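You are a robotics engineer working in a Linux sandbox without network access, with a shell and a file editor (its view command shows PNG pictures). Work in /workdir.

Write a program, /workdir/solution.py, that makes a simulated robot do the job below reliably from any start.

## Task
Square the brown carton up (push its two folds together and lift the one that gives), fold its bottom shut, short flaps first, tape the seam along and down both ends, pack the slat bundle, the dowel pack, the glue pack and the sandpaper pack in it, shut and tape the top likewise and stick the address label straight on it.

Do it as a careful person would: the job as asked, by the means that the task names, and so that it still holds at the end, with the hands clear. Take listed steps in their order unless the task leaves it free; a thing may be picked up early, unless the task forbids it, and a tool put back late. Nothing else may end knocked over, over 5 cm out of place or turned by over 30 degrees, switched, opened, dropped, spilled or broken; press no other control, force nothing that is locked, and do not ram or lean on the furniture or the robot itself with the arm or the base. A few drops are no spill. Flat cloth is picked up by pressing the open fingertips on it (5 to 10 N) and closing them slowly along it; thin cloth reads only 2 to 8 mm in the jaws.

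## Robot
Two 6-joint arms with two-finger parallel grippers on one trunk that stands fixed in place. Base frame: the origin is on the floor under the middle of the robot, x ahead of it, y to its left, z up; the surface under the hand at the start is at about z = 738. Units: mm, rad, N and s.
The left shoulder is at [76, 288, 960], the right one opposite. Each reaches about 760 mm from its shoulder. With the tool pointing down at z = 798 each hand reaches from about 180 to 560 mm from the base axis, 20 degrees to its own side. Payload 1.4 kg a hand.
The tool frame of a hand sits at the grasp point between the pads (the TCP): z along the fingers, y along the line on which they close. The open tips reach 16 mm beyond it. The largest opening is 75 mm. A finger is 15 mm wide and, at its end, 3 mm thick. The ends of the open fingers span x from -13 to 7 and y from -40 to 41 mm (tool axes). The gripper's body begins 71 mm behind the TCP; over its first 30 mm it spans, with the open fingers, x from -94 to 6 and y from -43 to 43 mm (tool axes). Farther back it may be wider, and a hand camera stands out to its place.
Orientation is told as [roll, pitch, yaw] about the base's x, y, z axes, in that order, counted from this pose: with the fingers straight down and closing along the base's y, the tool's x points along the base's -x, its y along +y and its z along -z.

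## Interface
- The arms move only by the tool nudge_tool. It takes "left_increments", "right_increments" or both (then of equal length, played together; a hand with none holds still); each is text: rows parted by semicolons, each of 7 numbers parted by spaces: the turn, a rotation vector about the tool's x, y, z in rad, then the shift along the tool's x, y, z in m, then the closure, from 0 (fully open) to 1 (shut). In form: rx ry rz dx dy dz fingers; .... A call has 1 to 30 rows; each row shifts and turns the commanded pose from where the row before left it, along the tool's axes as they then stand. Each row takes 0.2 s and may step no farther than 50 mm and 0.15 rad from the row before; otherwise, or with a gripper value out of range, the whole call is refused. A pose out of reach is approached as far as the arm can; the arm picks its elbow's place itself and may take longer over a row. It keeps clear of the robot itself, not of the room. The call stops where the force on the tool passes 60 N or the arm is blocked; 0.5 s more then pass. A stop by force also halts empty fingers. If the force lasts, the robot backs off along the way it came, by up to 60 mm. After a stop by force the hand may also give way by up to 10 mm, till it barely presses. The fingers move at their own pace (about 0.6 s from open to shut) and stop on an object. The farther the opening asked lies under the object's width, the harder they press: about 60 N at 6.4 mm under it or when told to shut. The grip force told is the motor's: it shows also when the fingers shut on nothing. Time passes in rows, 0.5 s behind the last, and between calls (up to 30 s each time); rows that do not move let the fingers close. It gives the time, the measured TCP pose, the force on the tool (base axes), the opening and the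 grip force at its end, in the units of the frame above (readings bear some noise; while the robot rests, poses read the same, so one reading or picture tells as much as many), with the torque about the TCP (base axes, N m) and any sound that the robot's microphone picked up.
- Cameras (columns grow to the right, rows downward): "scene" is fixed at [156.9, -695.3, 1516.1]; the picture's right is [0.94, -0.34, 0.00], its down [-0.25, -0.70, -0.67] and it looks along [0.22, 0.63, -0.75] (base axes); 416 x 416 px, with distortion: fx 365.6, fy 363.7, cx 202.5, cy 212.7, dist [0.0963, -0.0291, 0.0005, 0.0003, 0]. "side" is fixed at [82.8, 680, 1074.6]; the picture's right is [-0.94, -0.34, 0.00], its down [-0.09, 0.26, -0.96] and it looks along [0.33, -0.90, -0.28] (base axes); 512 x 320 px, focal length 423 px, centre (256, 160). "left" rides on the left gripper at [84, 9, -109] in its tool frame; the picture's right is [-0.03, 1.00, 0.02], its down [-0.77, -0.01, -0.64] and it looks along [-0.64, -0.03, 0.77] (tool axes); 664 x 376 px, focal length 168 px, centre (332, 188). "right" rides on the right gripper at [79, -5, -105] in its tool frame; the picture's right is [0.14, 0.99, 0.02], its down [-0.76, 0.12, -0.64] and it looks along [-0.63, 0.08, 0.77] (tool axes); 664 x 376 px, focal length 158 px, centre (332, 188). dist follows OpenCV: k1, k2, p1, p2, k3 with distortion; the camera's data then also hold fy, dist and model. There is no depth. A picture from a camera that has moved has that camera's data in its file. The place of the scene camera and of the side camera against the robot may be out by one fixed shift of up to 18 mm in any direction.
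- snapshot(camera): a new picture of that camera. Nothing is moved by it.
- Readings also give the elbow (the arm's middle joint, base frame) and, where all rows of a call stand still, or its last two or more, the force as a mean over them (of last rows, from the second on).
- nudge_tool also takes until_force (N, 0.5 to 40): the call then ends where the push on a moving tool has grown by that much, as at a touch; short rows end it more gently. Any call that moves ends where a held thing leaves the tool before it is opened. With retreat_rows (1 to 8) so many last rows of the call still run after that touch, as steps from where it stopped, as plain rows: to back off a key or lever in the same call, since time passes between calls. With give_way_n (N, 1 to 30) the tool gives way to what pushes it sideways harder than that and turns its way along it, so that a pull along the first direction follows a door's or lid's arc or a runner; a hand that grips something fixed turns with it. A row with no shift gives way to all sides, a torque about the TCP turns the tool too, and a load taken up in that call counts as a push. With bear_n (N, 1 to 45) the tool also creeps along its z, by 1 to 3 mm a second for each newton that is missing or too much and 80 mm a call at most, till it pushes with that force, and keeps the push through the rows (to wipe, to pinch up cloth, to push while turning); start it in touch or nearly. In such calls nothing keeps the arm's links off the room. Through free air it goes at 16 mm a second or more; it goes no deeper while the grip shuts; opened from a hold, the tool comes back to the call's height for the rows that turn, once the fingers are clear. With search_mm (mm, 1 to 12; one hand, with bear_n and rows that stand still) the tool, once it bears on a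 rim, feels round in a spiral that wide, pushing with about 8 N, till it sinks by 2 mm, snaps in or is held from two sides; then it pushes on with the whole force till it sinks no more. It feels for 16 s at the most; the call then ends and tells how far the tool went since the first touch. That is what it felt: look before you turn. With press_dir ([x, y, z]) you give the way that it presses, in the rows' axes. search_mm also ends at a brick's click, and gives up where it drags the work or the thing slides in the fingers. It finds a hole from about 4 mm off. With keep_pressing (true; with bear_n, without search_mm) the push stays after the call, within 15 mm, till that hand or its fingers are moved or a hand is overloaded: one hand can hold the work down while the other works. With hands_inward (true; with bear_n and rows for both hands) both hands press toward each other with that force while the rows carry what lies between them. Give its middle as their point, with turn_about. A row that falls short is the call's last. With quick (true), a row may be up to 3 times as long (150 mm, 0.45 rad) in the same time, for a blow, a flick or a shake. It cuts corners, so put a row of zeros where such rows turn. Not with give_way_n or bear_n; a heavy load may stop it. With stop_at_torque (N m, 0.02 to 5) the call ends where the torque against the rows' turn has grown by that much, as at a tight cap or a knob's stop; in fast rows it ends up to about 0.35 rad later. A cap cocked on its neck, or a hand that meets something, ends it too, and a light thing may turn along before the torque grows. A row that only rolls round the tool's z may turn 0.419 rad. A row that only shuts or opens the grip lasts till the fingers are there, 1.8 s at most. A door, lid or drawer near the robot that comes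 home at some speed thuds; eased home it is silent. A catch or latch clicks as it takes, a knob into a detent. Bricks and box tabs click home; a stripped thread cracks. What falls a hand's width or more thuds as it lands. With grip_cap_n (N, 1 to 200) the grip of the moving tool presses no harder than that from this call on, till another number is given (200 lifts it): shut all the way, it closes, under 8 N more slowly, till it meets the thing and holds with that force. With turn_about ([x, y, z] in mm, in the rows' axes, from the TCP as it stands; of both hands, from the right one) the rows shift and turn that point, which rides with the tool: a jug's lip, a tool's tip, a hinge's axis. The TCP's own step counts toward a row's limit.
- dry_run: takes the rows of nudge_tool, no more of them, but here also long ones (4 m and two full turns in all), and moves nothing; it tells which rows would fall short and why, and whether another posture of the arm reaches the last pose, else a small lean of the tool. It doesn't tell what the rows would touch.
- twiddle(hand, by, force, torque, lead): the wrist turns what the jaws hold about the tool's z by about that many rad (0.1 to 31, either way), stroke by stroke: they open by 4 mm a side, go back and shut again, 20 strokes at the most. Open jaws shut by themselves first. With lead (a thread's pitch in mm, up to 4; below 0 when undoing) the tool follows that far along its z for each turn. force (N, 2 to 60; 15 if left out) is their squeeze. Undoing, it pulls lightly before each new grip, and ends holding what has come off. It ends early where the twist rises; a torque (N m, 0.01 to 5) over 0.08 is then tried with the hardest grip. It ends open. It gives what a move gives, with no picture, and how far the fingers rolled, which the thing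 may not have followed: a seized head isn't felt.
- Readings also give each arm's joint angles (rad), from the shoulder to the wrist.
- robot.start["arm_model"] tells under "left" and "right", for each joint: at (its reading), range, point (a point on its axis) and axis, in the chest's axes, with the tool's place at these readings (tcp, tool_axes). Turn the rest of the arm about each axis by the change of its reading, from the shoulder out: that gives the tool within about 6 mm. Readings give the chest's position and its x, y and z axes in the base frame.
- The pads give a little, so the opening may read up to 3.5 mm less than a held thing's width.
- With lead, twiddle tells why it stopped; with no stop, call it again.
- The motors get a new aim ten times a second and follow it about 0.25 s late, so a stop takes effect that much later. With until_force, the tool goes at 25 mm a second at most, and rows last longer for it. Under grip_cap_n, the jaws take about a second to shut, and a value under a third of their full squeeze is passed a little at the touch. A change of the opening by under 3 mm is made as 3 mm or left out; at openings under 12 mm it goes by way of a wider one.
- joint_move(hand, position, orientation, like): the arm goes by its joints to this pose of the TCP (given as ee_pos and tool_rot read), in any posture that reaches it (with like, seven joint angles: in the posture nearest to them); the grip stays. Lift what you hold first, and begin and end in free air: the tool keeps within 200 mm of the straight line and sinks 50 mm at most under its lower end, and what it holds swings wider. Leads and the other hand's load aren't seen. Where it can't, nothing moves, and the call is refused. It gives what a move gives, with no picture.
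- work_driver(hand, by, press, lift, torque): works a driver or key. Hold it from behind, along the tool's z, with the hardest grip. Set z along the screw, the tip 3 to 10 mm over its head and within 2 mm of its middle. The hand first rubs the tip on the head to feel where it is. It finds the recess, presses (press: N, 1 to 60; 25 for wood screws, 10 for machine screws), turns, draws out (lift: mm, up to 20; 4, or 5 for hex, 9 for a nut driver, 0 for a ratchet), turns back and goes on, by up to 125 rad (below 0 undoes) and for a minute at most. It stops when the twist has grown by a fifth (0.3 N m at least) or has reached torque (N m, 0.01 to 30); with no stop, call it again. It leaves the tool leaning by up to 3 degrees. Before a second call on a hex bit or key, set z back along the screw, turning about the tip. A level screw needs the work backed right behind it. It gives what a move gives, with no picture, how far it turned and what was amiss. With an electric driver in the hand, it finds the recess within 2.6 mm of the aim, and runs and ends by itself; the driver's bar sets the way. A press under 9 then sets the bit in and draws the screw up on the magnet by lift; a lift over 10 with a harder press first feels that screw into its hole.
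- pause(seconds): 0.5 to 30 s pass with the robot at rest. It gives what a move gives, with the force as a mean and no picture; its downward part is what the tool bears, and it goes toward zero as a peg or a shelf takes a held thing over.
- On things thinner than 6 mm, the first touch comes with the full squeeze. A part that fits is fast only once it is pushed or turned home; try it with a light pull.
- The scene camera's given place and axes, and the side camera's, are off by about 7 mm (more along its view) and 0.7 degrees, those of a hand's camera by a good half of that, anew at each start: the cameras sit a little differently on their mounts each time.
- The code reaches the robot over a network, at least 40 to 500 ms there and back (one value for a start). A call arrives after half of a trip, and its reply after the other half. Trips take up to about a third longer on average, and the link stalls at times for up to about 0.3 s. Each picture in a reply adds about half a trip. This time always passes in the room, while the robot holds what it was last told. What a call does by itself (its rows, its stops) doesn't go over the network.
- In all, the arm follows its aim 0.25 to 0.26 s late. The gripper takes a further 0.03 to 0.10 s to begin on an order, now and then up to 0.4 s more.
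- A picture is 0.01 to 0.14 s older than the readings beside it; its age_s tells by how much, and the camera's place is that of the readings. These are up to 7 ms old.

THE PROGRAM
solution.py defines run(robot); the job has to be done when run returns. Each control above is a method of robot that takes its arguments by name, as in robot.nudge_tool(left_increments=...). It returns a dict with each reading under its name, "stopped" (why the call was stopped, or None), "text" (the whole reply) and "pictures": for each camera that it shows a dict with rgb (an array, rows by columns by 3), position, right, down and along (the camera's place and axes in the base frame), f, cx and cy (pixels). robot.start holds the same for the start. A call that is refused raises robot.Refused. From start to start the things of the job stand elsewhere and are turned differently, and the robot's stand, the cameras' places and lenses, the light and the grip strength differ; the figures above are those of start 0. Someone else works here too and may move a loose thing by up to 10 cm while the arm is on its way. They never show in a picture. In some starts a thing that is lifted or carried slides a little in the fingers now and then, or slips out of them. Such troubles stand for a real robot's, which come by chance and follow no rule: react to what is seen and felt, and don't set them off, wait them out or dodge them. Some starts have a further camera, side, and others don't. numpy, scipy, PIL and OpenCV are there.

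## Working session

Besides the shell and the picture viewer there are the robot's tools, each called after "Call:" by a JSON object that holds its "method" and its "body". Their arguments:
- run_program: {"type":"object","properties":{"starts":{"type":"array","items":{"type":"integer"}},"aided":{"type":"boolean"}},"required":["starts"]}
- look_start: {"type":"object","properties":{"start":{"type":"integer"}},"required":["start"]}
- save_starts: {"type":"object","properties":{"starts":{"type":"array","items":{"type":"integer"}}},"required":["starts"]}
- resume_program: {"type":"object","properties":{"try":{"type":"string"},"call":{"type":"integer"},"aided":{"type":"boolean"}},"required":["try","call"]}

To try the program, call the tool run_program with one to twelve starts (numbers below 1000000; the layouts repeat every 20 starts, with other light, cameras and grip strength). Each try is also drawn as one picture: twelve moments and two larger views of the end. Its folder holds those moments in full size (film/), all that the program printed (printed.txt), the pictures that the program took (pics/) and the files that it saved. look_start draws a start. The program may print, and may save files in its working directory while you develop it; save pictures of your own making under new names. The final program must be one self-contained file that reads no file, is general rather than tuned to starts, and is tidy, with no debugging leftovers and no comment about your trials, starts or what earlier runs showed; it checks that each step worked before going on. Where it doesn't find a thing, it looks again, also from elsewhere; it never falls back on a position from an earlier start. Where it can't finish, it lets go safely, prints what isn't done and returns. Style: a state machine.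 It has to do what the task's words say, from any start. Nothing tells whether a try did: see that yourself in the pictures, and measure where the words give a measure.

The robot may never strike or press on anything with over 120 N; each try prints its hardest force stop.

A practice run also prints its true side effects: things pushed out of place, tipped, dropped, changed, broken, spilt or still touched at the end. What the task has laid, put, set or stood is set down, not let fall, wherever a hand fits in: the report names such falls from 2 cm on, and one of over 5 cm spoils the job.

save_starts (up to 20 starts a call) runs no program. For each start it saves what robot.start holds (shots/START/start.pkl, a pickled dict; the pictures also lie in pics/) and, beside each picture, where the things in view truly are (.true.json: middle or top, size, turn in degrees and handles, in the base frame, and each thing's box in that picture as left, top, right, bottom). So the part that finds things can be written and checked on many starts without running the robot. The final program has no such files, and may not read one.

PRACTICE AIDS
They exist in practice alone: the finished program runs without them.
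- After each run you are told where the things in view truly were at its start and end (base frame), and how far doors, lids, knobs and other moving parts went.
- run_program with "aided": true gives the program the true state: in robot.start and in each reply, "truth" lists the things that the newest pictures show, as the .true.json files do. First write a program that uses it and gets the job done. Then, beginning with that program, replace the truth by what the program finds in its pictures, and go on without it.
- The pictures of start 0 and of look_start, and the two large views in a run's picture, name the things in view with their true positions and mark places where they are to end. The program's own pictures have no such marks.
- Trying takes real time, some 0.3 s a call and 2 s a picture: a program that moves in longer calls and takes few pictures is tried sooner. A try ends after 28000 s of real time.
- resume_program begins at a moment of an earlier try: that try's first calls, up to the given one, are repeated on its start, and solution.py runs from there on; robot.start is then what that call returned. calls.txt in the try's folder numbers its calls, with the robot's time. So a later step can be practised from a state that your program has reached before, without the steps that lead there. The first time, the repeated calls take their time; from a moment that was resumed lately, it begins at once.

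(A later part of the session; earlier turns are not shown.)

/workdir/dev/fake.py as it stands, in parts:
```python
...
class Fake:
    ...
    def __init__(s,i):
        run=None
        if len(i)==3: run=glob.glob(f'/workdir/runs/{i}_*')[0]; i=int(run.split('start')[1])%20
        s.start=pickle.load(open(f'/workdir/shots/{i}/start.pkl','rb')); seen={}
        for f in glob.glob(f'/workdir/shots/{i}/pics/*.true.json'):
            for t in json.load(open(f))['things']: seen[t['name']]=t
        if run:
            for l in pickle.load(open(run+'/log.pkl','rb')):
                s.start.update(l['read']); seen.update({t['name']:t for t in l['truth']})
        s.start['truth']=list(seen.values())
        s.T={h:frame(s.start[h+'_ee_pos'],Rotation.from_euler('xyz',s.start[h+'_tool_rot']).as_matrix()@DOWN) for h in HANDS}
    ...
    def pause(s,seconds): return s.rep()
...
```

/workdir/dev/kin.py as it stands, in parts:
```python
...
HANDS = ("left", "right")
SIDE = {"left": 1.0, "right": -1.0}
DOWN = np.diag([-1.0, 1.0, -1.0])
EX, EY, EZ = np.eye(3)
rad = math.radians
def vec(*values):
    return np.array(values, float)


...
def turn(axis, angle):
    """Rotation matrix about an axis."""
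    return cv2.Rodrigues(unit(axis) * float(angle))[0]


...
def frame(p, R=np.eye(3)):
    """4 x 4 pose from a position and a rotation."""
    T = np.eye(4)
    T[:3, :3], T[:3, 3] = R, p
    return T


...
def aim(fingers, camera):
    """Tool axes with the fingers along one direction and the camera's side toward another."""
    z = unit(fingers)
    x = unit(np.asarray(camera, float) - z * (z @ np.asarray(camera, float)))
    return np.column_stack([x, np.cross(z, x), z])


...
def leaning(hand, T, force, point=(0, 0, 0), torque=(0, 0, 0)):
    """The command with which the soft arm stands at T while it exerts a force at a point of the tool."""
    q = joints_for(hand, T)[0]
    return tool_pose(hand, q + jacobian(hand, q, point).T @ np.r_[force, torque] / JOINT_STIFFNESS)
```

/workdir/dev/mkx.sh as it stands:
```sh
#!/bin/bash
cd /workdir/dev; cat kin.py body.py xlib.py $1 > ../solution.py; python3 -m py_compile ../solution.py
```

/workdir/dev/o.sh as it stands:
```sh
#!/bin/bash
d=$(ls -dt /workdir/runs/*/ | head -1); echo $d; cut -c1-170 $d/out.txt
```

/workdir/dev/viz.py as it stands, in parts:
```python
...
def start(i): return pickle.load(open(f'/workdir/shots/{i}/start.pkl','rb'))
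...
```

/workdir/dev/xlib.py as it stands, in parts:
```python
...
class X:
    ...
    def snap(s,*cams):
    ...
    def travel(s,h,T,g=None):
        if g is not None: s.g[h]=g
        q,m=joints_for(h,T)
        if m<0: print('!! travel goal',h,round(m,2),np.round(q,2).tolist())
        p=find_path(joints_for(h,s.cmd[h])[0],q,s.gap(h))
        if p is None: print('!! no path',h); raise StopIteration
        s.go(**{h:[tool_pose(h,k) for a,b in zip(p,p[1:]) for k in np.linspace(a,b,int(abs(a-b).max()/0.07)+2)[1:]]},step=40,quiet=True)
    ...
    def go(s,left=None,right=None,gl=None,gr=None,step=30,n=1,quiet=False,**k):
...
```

```bash
cd /workdir/dev && ./o.sh; python3 sheet.py - 5 260
```

```text
/workdir/runs/028_start5/
   snap 0 side K[371 -37 829] rpy[ 6  0 90] lw=87
   snap 1 scene K[371 -37 829] rpy[ 6  0 90] lw=87
   snap 2 right K[371 -37 829] rpy[ 6  0 90] lw=87
r t 192.5 at [254.6 -23.  932.1] err [-6.2  0.7  7.8] [0.  1.2 0.3] F [0.4, 1.5, -0.4] w 74.9 
   snap 3 right K[371 -37 829] rpy[ 6  0 90] lw=87
r t 194.1 at [263.1 -22.5 958.2] err [-0.7  0.9 18.9] [ 2.7 -3.4 -2. ] F [1.2, -1.5, 1.2] w 2.9 
   snap 4 scene K[377 -34 831] rpy[ 6  0 93] bbf=-24 lw=85
r t 196.7 at [ 277.6  -20.3 1029.5] err [-1.1  1.6 10.2] [ 1.5 -1.  -0.8] F [-0.1, -0.9, -0.1] w 2.9 
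   snap 5 scene K[335 -33 874] rpy[  7   0 116] bbf=-19 lw=85
r t 198.2 at [ 279.4  -20.2 1054.1] err [0.7 1.7 9.8] [ 1.  -1.2 -0.5] F [0.0, -1.2, -0.7] w 2.6 
   snap 6 scene K[292 -37 894] rpy[  6   0 134] bbf=-17 lw=84
r t 199.6 at [ 282.   -20.3 1050.5] err [3.3 1.6 9.2] [ 0.6 -1.5 -0.4] F [0.0, -1.7, -1.1] w 2.6 
   snap 7 scene K[247 -38 901] rpy[  5   0 154] bbf=-12 lw=81
r t 201.2 at [ 298.1  -24.7 1033.6] err [19.4 -2.8 24.3] [ 0.8 -7.  -1.1] F [1.8, -0.5, 4.6] w 2.6 
   snap 8 scene K[249 -40 892] rpy[  4   0 161] bbf=-9 lw=79
r t 202.6 at [ 316.2  -25.3 1010.2] err [27.5 -4.5 25.9] [ 0.9 -8.8 -1.9] F [3.4, -1.7, 4.4] w 2.6 
   snap 9 scene K[250 -39 883] rpy[  3   0 173] bbf=-3 lw=78
r t 204.3 at [294.5 -20.9 992.2] err [ 5.8 -0.1  7.9] [ 0.2 -1.5 -0.3] F [1.5, -0.9, 2.0] w 74.9 
   snap 10 scene K[247 -36 879] rpy[  0   0 179] bbf=-4 lw=81
   snap 11 side K[247 -36 879] rpy[  0   0 179] bbf=-4 lw=81
/workdir/runs/028_start5 13
```

View /workdir/pics/z.png

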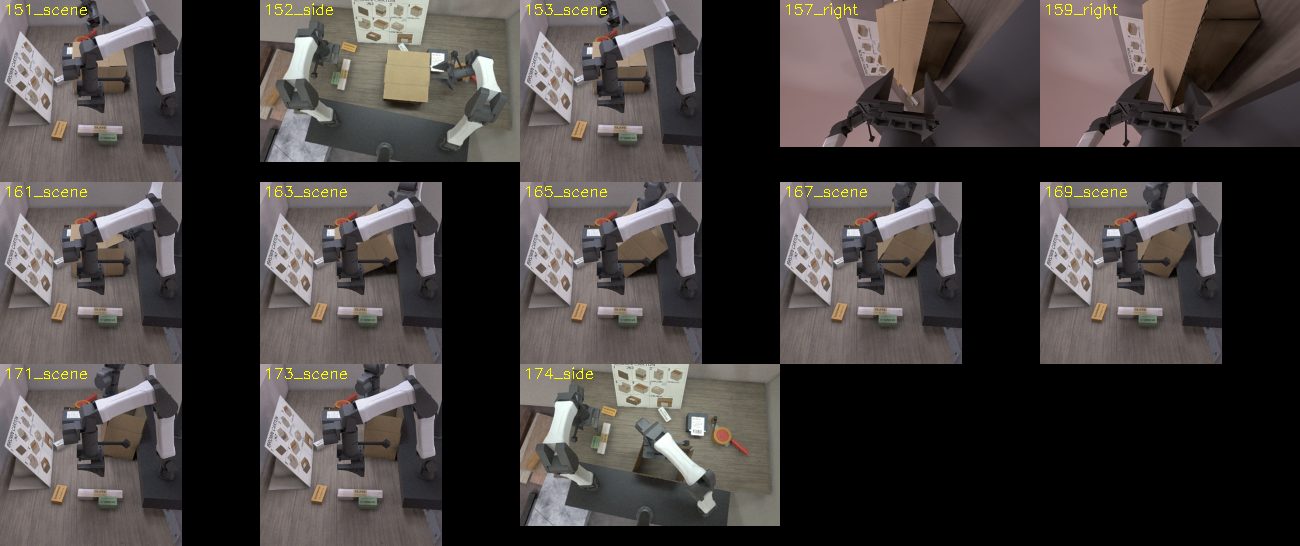

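```bash
cd /workdir/dev
cat > x1.py <<'E'
def main(x):
    x.go(right=frame([330,-45,985],aim(-EZ,-EY)),left=frame([300,380,960],DOWN),step=10); x.go(gr=1,n=3,quiet=True)
    x.go(right=frame([345,-45,990],aim([.1,0,-1],-EY)),step=10,quiet=True)
    x.go(right=frame([455,-30,985],aim([.36,0,-1],-EY)),step=10); x.snap('scene')
    x.go(gr=0.4,n=3,quiet=True)
    x.go(right=frame([425,-30,1045],aim([.6,0,-1],-EY)),step=10); x.snap('scene','side')
    K=frame(x.K[:3,3],aim(EZ,-x.K[:3,0])) if x.K[0,3]>300 else frame([370,-20,877])
    def P(h,a,F=0,out=0):
        s=SIDE[h]; t=rad(a); n=vec(0,s*math.cos(t),math.sin(t)); d=vec(0,-s*math.sin(t),math.cos(t))
        T=K@frame(vec(0,s*120,46.5)+62*d+(7+out)*n,turn(EX,-s*rad(np.interp(a,[0,90],[40,22])))@DOWN)@frame([3,0,-16])
        return leaning(h,T,-F*K[:3,:3]@n,(-3,0,16))
    for h in HANDS: x.travel(h,P(h,0,0,25),1)
    a0=0
    for a,F in ((30,1),(60,2),(90,3),(115,3),(135,3)):
        x.go(*[[P(h,k,F) for k in np.linspace(a0,a,8)] for h in HANDS]); a0=a; x.snap('scene')
    x.r.pause(seconds=5); x.snap('side','left')
    x.go(*[[P(h,k) for k in np.linspace(135,90,8)]+[P(h,90,0,60)] for h in HANDS]); x.snap('scene','side')
E
./mkx.sh x1.py; python3 fake.py 028; tail -1 ../runs/028*/calls.txt
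```

```text
fake done
145 204.6 s snapshot
```

Call:
{"method": "resume_program", "body": {"try": "028_start5", "call": 145, "aided": true}}

```text
start 5: the program ran to its end; ended at 246 s after 27 calls; force stops 0; side effects: none; picture: runs/029_start5/film.png
truly, at the start (base frame, mm): brown carton middle [253.0, 16.0, 743.0], turned -90.0 degrees; slat bundle middle [331.0, 262.0, 752.0], turned -170.0 degrees; brown carton inside top [208.0, 16.0, 829.0], turned -90.0 degrees; dowel pack middle [310.0, 343.0, 756.0], turned -34.0 degrees; glue pack middle [477.0, 31.0, 757.0], turned 16.0 degrees; sandpaper pack middle [522.0, 357.0, 752.0], turned -97.0 degrees; address label middle [512.0, -216.0, 816.0], turned -84.0 degrees; brown carton back wall middle [253.0, -154.0, 752.0], turned to 178.0 degrees (shut 90.0, open 0.0); brown carton back top flap middle [347.0, -154.0, 752.0], turned to 0.0 degrees (shut 90.0, open 0.0); brown carton left wall middle [252.0, 51.0, 749.0], turned to 2.0 degrees (shut 90.0, open 0.0); brown carton front top flap middle [346.0, 16.0, 743.0], turned to 0.0 degrees (shut 90.0, open 0.0); brown carton back bottom flap middle [160.0, -154.0, 752.0], turned to 0.0 degrees (shut 90.0, open 0.0); brown carton left top flap middle [342.0, 51.0, 749.0], turned to 0.0 degrees (shut 90.0, open 0.0); brown carton front bottom flap middle [159.0, 15.0, 743.0], turned to 0.0 degrees (shut 90.0, open 0.0); brown carton left bottom flap middle [162.0, 51.0, 749.0], turned to 0.0 degrees (shut 90.0, open 0.0); label feeder middle [538.0, -213.0, 778.0], turned -84.0 degrees
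truly, at the end (base frame, mm): brown carton middle [483.0, 58.0, 877.0], turned -169.0 degrees; slat bundle middle [339.0, 345.0, 752.0], turned -178.0 degrees; brown carton inside top [500.0, -27.0, 922.0], turned -169.0 degrees; dowel pack middle [304.0, 389.0, 756.0], turned 2.0 degrees; glue pack middle [535.0, -4.0, 757.0], turned 67.0 degrees; sandpaper pack middle [522.0, 357.0, 752.0], turned -97.0 degrees; address label middle [512.0, -216.0, 816.0], turned -84.0 degrees; brown carton right bottom flap middle [383.0, -50.0, 967.0], turned to 1.4 degrees (shut 90.0, open 0.0); brown carton right wall middle [382.0, -51.0, 877.0], turned to 90.5 degrees (shut 90.0, open 0.0); brown carton front bottom flap middle [484.0, 57.0, 971.0], turned to 1.5 degrees (shut 90.0, open 0.0); brown carton back bottom flap middle [519.0, -111.0, 971.0], turned to 1.7 degrees (shut 90.0, open 0.0); brown carton back wall middle [519.0, -112.0, 877.0], turned to 89.5 degrees (shut 90.0, open 0.0); brown carton right top flap middle [382.0, -51.0, 787.0], turned to 0.5 degrees (shut 90.0, open 0.0); brown carton front top flap middle [484.0, 57.0, 783.0], turned to 1.3 degrees (shut 90.0, open 0.0); brown carton back top flap middle [519.0, -113.0, 783.0], turned to -1.4 degrees (shut 90.0, open 0.0); brown carton left bottom flap middle [620.0, -4.0, 967.0], turned to 0.9 degrees (shut 90.0, open 0.0)
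truly, parts that move: brown carton back wall turns from 90 (shut) to 0 (open) degrees: 178 at the start, 89.5 to 178 on the way, 89.5 at the end; brown carton back top flap turns from 90 (shut) to 0 (open) degrees: 0 at the start, -4 to 3.3 on the way, -1.4 at the end; brown carton left wall turns from 90 (shut) to 0 (open) degrees: 2 at the start, 2 to 89.8 on the way, 79.4 at the end; brown carton front top flap turns from 90 (shut) to 0 (open) degrees: 0 at the start, 0 to 2.3 on the way, 1.3 at the end; brown carton back bottom flap turns from 90 (shut) to 0 (open) degrees: 0 at the start, -23.8 to 11.5 on the way, 1.7 at the end; brown carton left top flap turns from 90 (shut) to 0 (open) degrees: 0 at the start, -0.5 to 1.2 on the way, -0.5 at the end; brown carton front bottom flap turns from 90 (shut) to 0 (open) degrees: 0 at the start, 0 to 2.2 on the way, 1.5 at the end; brown carton left bottom flap turns from 90 (shut) to 0 (open) degrees: 0 at the start, 0 to 1.2 on the way, 0.9 at the end
```

```bash
cd /workdir/dev && ./o.sh; python3 sheet.py - 5 260
```

```text
/workdir/runs/029_start5/
l t 206.3 at [300.2 379.3 959.8] err [ 0.2 -0.7 -0.2] [0.  0.  0.2] F [0.5, -0.3, 0.3] w 74.9 
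r t 206.3 at [319.4 -45.8 982.7] err [-10.6  -0.8  -2.3] [-0.6  2.3  0.4] F [-0.2, -0.9, -0.5] w 74.9 
r t 212.3 at [433.1 -33.9 983.8] err [-21.9  -3.9  -1.2] [-0.7  4.1  0.8] F [-0.2, 1.7, 4.3] w 2.6 
   snap 0 scene K[357 -29 877] rpy[  1   0 180] bbf=12 btf=3 lw=79
r t 216.1 at [ 418.   -28.9 1031.5] err [ -7.    1.1 -13.5] [-0.9  3.2  0.4] F [0.0, 0.4, 0.1] w 44.4 
   snap 1 scene K[352 -29 877] rpy[  1   0 180] lw=79
   snap 2 side K[352 -29 877] rpy[  1   0 180] lw=79
  >> ['stopped in row 23 (right hand): the held thing left the tool; the commanded pose is now the measured one']
l t 226.6 at [343.1  76.2 994.8] err [-4.   3.3  0.8] [ 0.4 -0.4  0.2] F [-0.1, 0.5, -0.8] w 0.0 
r t 226.6 at [ 348.8 -132.5  994.6] err [-2.1 -1.5  0.5] [ 0.2  0.6 -0. ] F [-0.8, -0.6, 1.5] w 0.0 
   snap 3 scene K[500 -45 877] rpy[ -73    0 -180]
l t 229.0 at [344.   51.7 971. ] err [-3.4  4.4  0.1] [ 0.3 -0.5 -0.1] F [-2.2, 0.5, -0.2] w 0.0 
r t 229.0 at [ 345.3 -106.3  991. ] err [-5.1 -1.1 19.5] [ 2.1 -0.4 -0.2] F [-4.1, -1.9, 7.3] w 0.0 
   snap 4 scene K[500 -32 877] rpy[ -77    0 -180] bbf=4
l t 231.4 at [346.2  45.5 949.9] err [-0.2  5.4 13.7] [-1.  -1.6  0.6] F [-4.6, 4.9, 7.1] w 0.0 
r t 231.4 at [347.3 -97.6 984.4] err [-2.1 -0.2 46.9] [ 4.1 -3.1 -0.9] F [-5.6, -5.5, 19.6] w 0.0 
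   snap 5 scene K[500 -28 877] rpy[ -78    0 -180] bbf=6 btf=-4
l t 233.8 at [346.7  48.3 928.2] err [ 1.9 -0.3 19.9] [-1.8 -2.4  0.1] F [-3.7, 3.1, 7.3] w 0.0 
r t 233.8 at [347.5 -98.3 977. ] err [-0.9  7.1 67.2] [ 6.2 -4.5 -0.2] F [-7.6, -6.4, 28.8] w 0.0 
   snap 6 scene K[501 -28 877] rpy[ -78    0 -180] bbf=6 btf=-4
l t 236.2 at [352.5  49.4 922.4] err [  8.6 -12.4  32.5] [-4.7 -5.2 -1.4] F [-6.1, 3.5, 12.2] w 0.0 
r t 236.2 at [347.6 -99.2 975.4] err [-0.5 19.2 84. ] [ 9.6 -5.5  1.2] F [-13.3, -6.8, 34.7] w 0.0 
   snap 7 scene K[501 -28 877] rpy[ -78    0 -180] bbf=6 btf=-4
   snap 8 side K[501 -28 877] rpy[ -78    0 -180] bbf=6 btf=-4
   snap 9 left K[501 -28 877] rpy[ -78    0 -180] bbf=6 btf=-4
l t 245.1 at [ 347.5   40.4 1002.8] err [-0.3  5.4 -2.8] [ 1.2 -0.9  0.1] F [-0.9, 0.6, -0.2] w 0.0 
r t 245.1 at [ 350.5  -93.3 1004.3] err [ 0.3 -0.3 -1.3] [ 0.6  0.3 -0.2] F [-1.2, -0.8, 0.2] w 0.0 
   snap 10 scene K[501 -27 877] rpy[ -79    0 -180]
   snap 11 side K[501 -27 877] rpy[ -79    0 -180]
/workdir/runs/029_start5 13
```

View /workdir/pics/z.png

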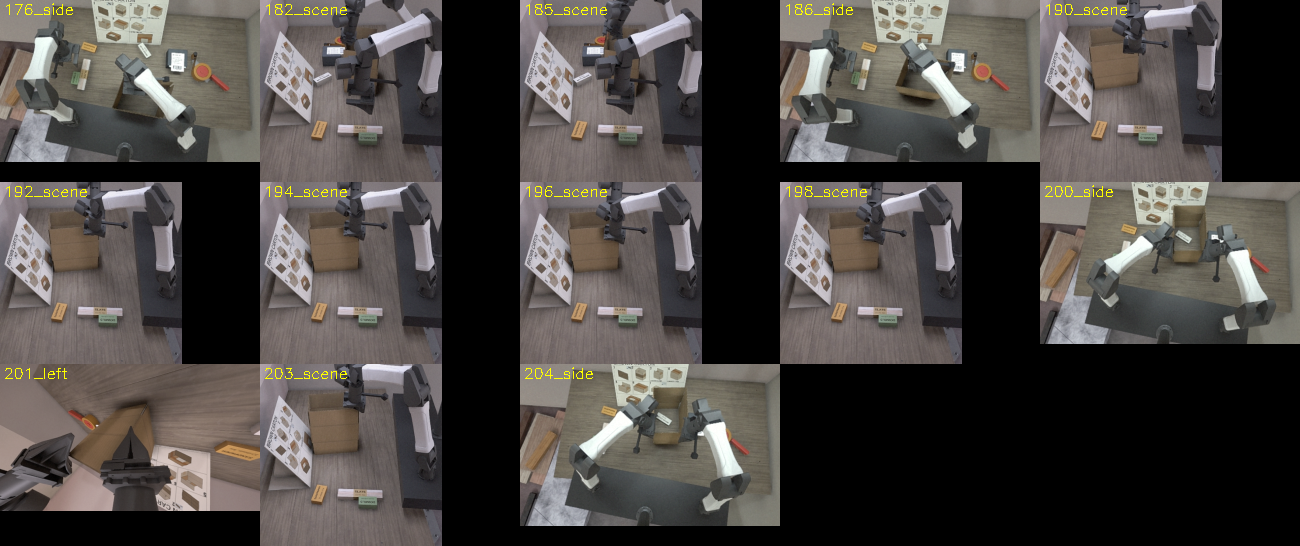

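```bash
cd /workdir/dev && sed -n 146,158p ../runs/029*/calls.txt | tr '\n' ';'; python3 - <<'E'
s=open('x1.py').read()
a=s.index("    x.go(right=frame([330"); b=s.index("    K=frame")
s=s[:a]+"""    x.go(right=frame([360,-30,1075],aim([.8,0,-1],-EY)),step=10,quiet=True); x.snap('scene','side')
"""+s[b:]
open('x1.py','w').write(s)
s=open('fake.py').read()
s=s.replace("'rb')):\n                s.start.update","'rb'))[:int(sys.argv[2])+1 if len(sys.argv)>2 else None]:\n                s.start.update")
open('fake.py','w').write(s)
E
./mkx.sh x1.py; python3 fake.py 029 2
```

```text
146 206.3 s nudge_tool;147 208.1 s nudge_tool;148 209.1 s nudge_tool;149 212.3 s nudge_tool;150 212.4 s snapshot;151 214.0 s nudge_tool;152 216.1 s nudge_tool;153 216.2 s snapshot;154 216.3 s snapshot;155 219.0 s nudge_tool;156 224.3 s nudge_tool;157 226.6 s nudge_tool;158 226.7 s snapshot;fake done
```

Call:
{"method": "resume_program", "body": {"try": "029_start5", "call": 154, "aided": true}}

```text
start 5: the program ran to its end; ended at 250 s after 22 calls; force stops 0; side effects: none; picture: runs/030_start5/film.png
truly, at the start (base frame, mm): brown carton middle [253.0, 16.0, 743.0], turned -90.0 degrees; slat bundle middle [331.0, 262.0, 752.0], turned -170.0 degrees; brown carton inside top [208.0, 16.0, 829.0], turned -90.0 degrees; dowel pack middle [310.0, 343.0, 756.0], turned -34.0 degrees; glue pack middle [477.0, 31.0, 757.0], turned 16.0 degrees; sandpaper pack middle [522.0, 357.0, 752.0], turned -97.0 degrees; address label middle [512.0, -216.0, 816.0], turned -84.0 degrees; brown carton back wall middle [253.0, -154.0, 752.0], turned to 178.0 degrees (shut 90.0, open 0.0); brown carton back top flap middle [347.0, -154.0, 752.0], turned to 0.0 degrees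 (shut 90.0, open 0.0); brown carton left wall middle [252.0, 51.0, 749.0], turned to 2.0 degrees (shut 90.0, open 0.0); brown carton front top flap middle [346.0, 16.0, 743.0], turned to 0.0 degrees (shut 90.0, open 0.0); brown carton back bottom flap middle [160.0, -154.0, 752.0], turned to 0.0 degrees (shut 90.0, open 0.0); brown carton left top flap middle [342.0, 51.0, 749.0], turned to 0.0 degrees (shut 90.0, open 0.0); brown carton front bottom flap middle [159.0, 15.0, 743.0], turned to 0.0 degrees (shut 90.0, open 0.0); brown carton left bottom flap middle [162.0, 51.0, 749.0], turned to 0.0 degrees (shut 90.0, open 0.0); label feeder middle [538.0, -213.0, 778.0], turned -84.0 degrees
truly, at the end (base frame, mm): brown carton middle [277.0, -33.0, 877.0], turned -90.0 degrees; slat bundle middle [339.0, 345.0, 752.0], turned -178.0 degrees; brown carton inside top [364.0, -32.0, 922.0], turned -90.0 degrees; dowel pack middle [304.0, 389.0, 756.0], turned 2.0 degrees; glue pack middle [567.0, -4.0, 757.0], turned 44.0 degrees; sandpaper pack middle [522.0, 357.0, 752.0], turned -97.0 degrees; address label middle [512.0, -216.0, 816.0], turned -84.0 degrees; brown carton right bottom flap middle [365.0, -114.0, 937.0], turned to 73.2 degrees (shut 90.0, open 0.0); brown carton left bottom flap middle [363.0, 47.0, 935.0], turned to 75.0 degrees (shut 90.0, open 0.0); brown carton front bottom flap middle [276.0, -33.0, 971.0], turned to -1.4 degrees (shut 90.0, open 0.0); brown carton back bottom flap middle [452.0, -33.0, 971.0], turned to -1.8 degrees (shut 90.0, open 0.0); brown carton left wall middle [363.0, 89.0, 877.0], turned to 89.3 degrees (shut 90.0, open 0.0); brown carton right wall middle [365.0, -155.0, 877.0], turned to 89.3 degrees (shut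 90.0, open 0.0); brown carton back wall middle [451.0, -33.0, 877.0], turned to 90.7 degrees (shut 90.0, open 0.0); brown carton left top flap middle [363.0, 89.0, 787.0], turned to -0.5 degrees (shut 90.0, open 0.0); brown carton front top flap middle [278.0, -33.0, 783.0], turned to 2.1 degrees (shut 90.0, open 0.0)
truly, parts that move: brown carton back wall turns from 90 (shut) to 0 (open) degrees: 178 at the start, 90.7 to 178 on the way, 90.7 at the end; brown carton back top flap turns from 90 (shut) to 0 (open) degrees: 0 at the start, -0.2 to 3.3 on the way, 0.8 at the end; brown carton left wall turns from 90 (shut) to 0 (open) degrees: 2 at the start, 2 to 89.3 on the way, 89.3 at the end; brown carton front top flap turns from 90 (shut) to 0 (open) degrees: 0 at the start, -1.9 to 2.2 on the way, 2.1 at the end; brown carton back bottom flap turns from 90 (shut) to 0 (open) degrees: 0 at the start, -6.4 to 11.5 on the way, -1.8 at the end; brown carton left top flap turns from 90 (shut) to 0 (open) degrees: 0 at the start, -0.5 to 0 on the way, -0.5 at the end; brown carton front bottom flap turns from 90 (shut) to 0 (open) degrees: 0 at the start, -4.1 to 0.9 on the way, -1.4 at the end; brown carton left bottom flap turns from 90 (shut) to 0 (open) degrees: 0 at the start, 0 to 126.3 on the way, 75 at the end
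```

```bash
cd /workdir/dev && ./o.sh; python3 sheet.py - 5 260
```

```text
/workdir/runs/030_start5/
   snap 0 scene K[352 -29 877] rpy[  1   0 180] lw=79
   snap 1 side K[352 -29 877] rpy[   1    0 -180] lw=79
l t 231.4 at [342.4  86.  993.8] err [-4.6 13.1 -0.2] [ 1.9 -0.3  0.7] F [-1.0, 5.3, 1.5] w 0.0 
r t 231.4 at [ 349.6 -142.7  998.2] err [ -1.3 -11.7   4.1] [-1.2 -1.  -1. ] F [-1.5, -4.7, 1.1] w 0.0 
   snap 2 scene K[352 -32 877] rpy[   1    0 -180] lbf=18 lw=80 rbf=16
l t 233.9 at [342.   57.4 978.6] err [-5.4 10.1  7.7] [ 0.6 -0.5  0.4] F [-1.9, 4.8, 4.4] w 0.0 
r t 233.9 at [ 350.6 -112.4  983.7] err [ 0.2 -7.1 12.2] [ 0.4 -1.8 -0.8] F [-0.9, -4.4, 3.8] w 0.0 
   snap 3 scene K[352 -33 877] rpy[  0   0 180] bbf=-4 fbf=-4 lbf=47 lw=83 rbf=46
l t 236.3 at [349.2  39.5 951.8] err [ 2.8 -0.6 15.6] [-2.1 -2.5  0.2] F [0.3, 0.8, 4.7] w 0.0 
r t 236.3 at [ 356.  -104.   973.4] err [ 6.6 -6.6 35.8] [ 1.9 -4.3 -2.4] F [-1.3, -5.6, 11.9] w 0.0 
   snap 4 scene K[358 -34 877] rpy[   1    0 -180] lbf=77 lw=87 rbf=57
l t 238.8 at [362.1  39.1 922.8] err [17.3 -9.4 14.5] [-3.2 -5.3  0.5] F [2.3, 0.1, 4.2] w 0.0 
r t 238.8 at [ 372.6 -102.3  964.5] err [24.2  3.1 54.7] [ 4.3 -9.2 -2.2] F [-1.3, -6.3, 20.8] w 0.0 
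   snap 5 scene K[372 -35 876] rpy[   1    0 -179] lbf=104 lw=88 rbf=65
l t 241.2 at [348.   48.8 902.2] err [  4.2 -12.9  12.3] [-3.2 -2.  -0. ] F [-1.0, -2.4, 3.1] w 0.0 
r t 241.2 at [ 356.7 -106.   910. ] err [ 8.6 12.4 18.6] [ 4.5 -3.  -0.3] F [0.2, 2.0, 2.7] w 0.0 
   snap 6 scene K[365 -33 877] rpy[   0    0 -180] bbf=-3 lbf=126 lw=89 rbf=123
   snap 7 side K[365 -34 877] rpy[  0   0 180] bbf=-3 lbf=126 lw=89 rbf=123
   snap 8 left K[365 -34 877] rpy[  0   0 180] bbf=-3 lbf=126 lw=89 rbf=123
l t 249.9 at [ 344.9   36.7 1001.8] err [-2.8  1.8 -3.9] [-0.   0.1 -0.3] F [-1.7, 0.7, -0.7] w 0.0 
r t 249.9 at [ 351.4  -91.7 1007.2] err [1.2 1.3 1.5] [ 1.1 -0.6 -0.3] F [-0.8, -0.3, -1.5] w 0.0 
   snap 9 scene K[364 -33 877] rpy[   0    0 -180] lbf=75 lw=89 rbf=73
   snap 10 side K[364 -33 877] rpy[   0    0 -180] lbf=75 lw=89 rbf=73
/workdir/runs/030_start5 12
```

View /workdir/pics/z.png

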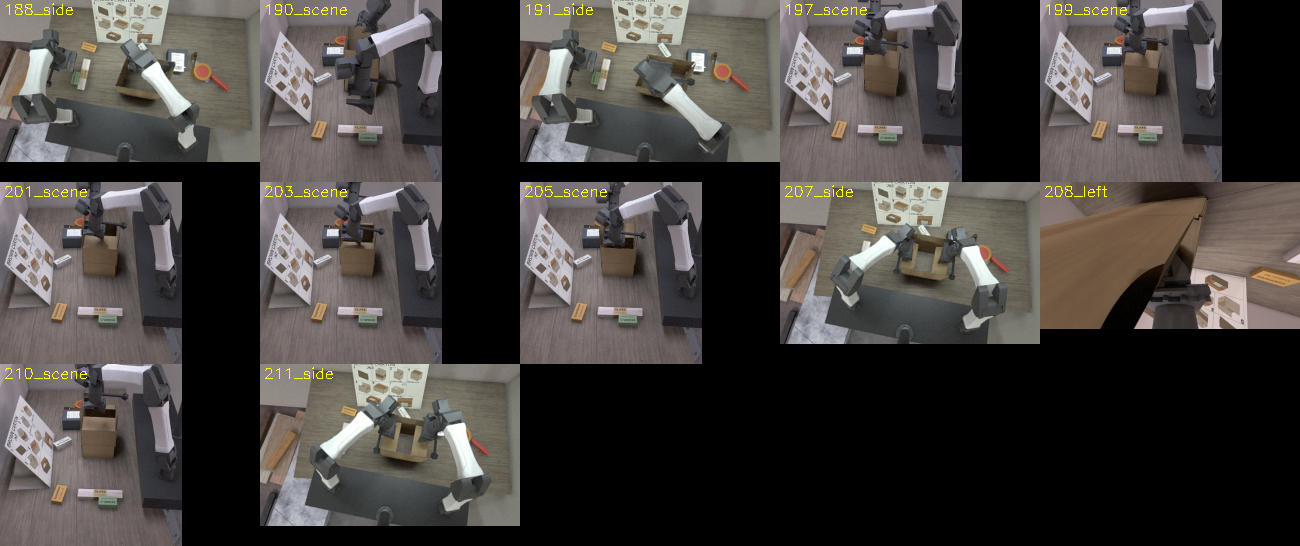

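```bash
cd /workdir; ls dev; ls runs | tail -5
```

```text
body.py
crop.py
fake.py
fit0.py
kin.py
mkx.sh
o.sh
sheet.py
t1.py
t2.py
t3.py
t4.py
viz.py
x0.py
x1.py
x_tape.py
xlib.py
026_start9
027_start5
028_start5
029_start5
030_start5
```

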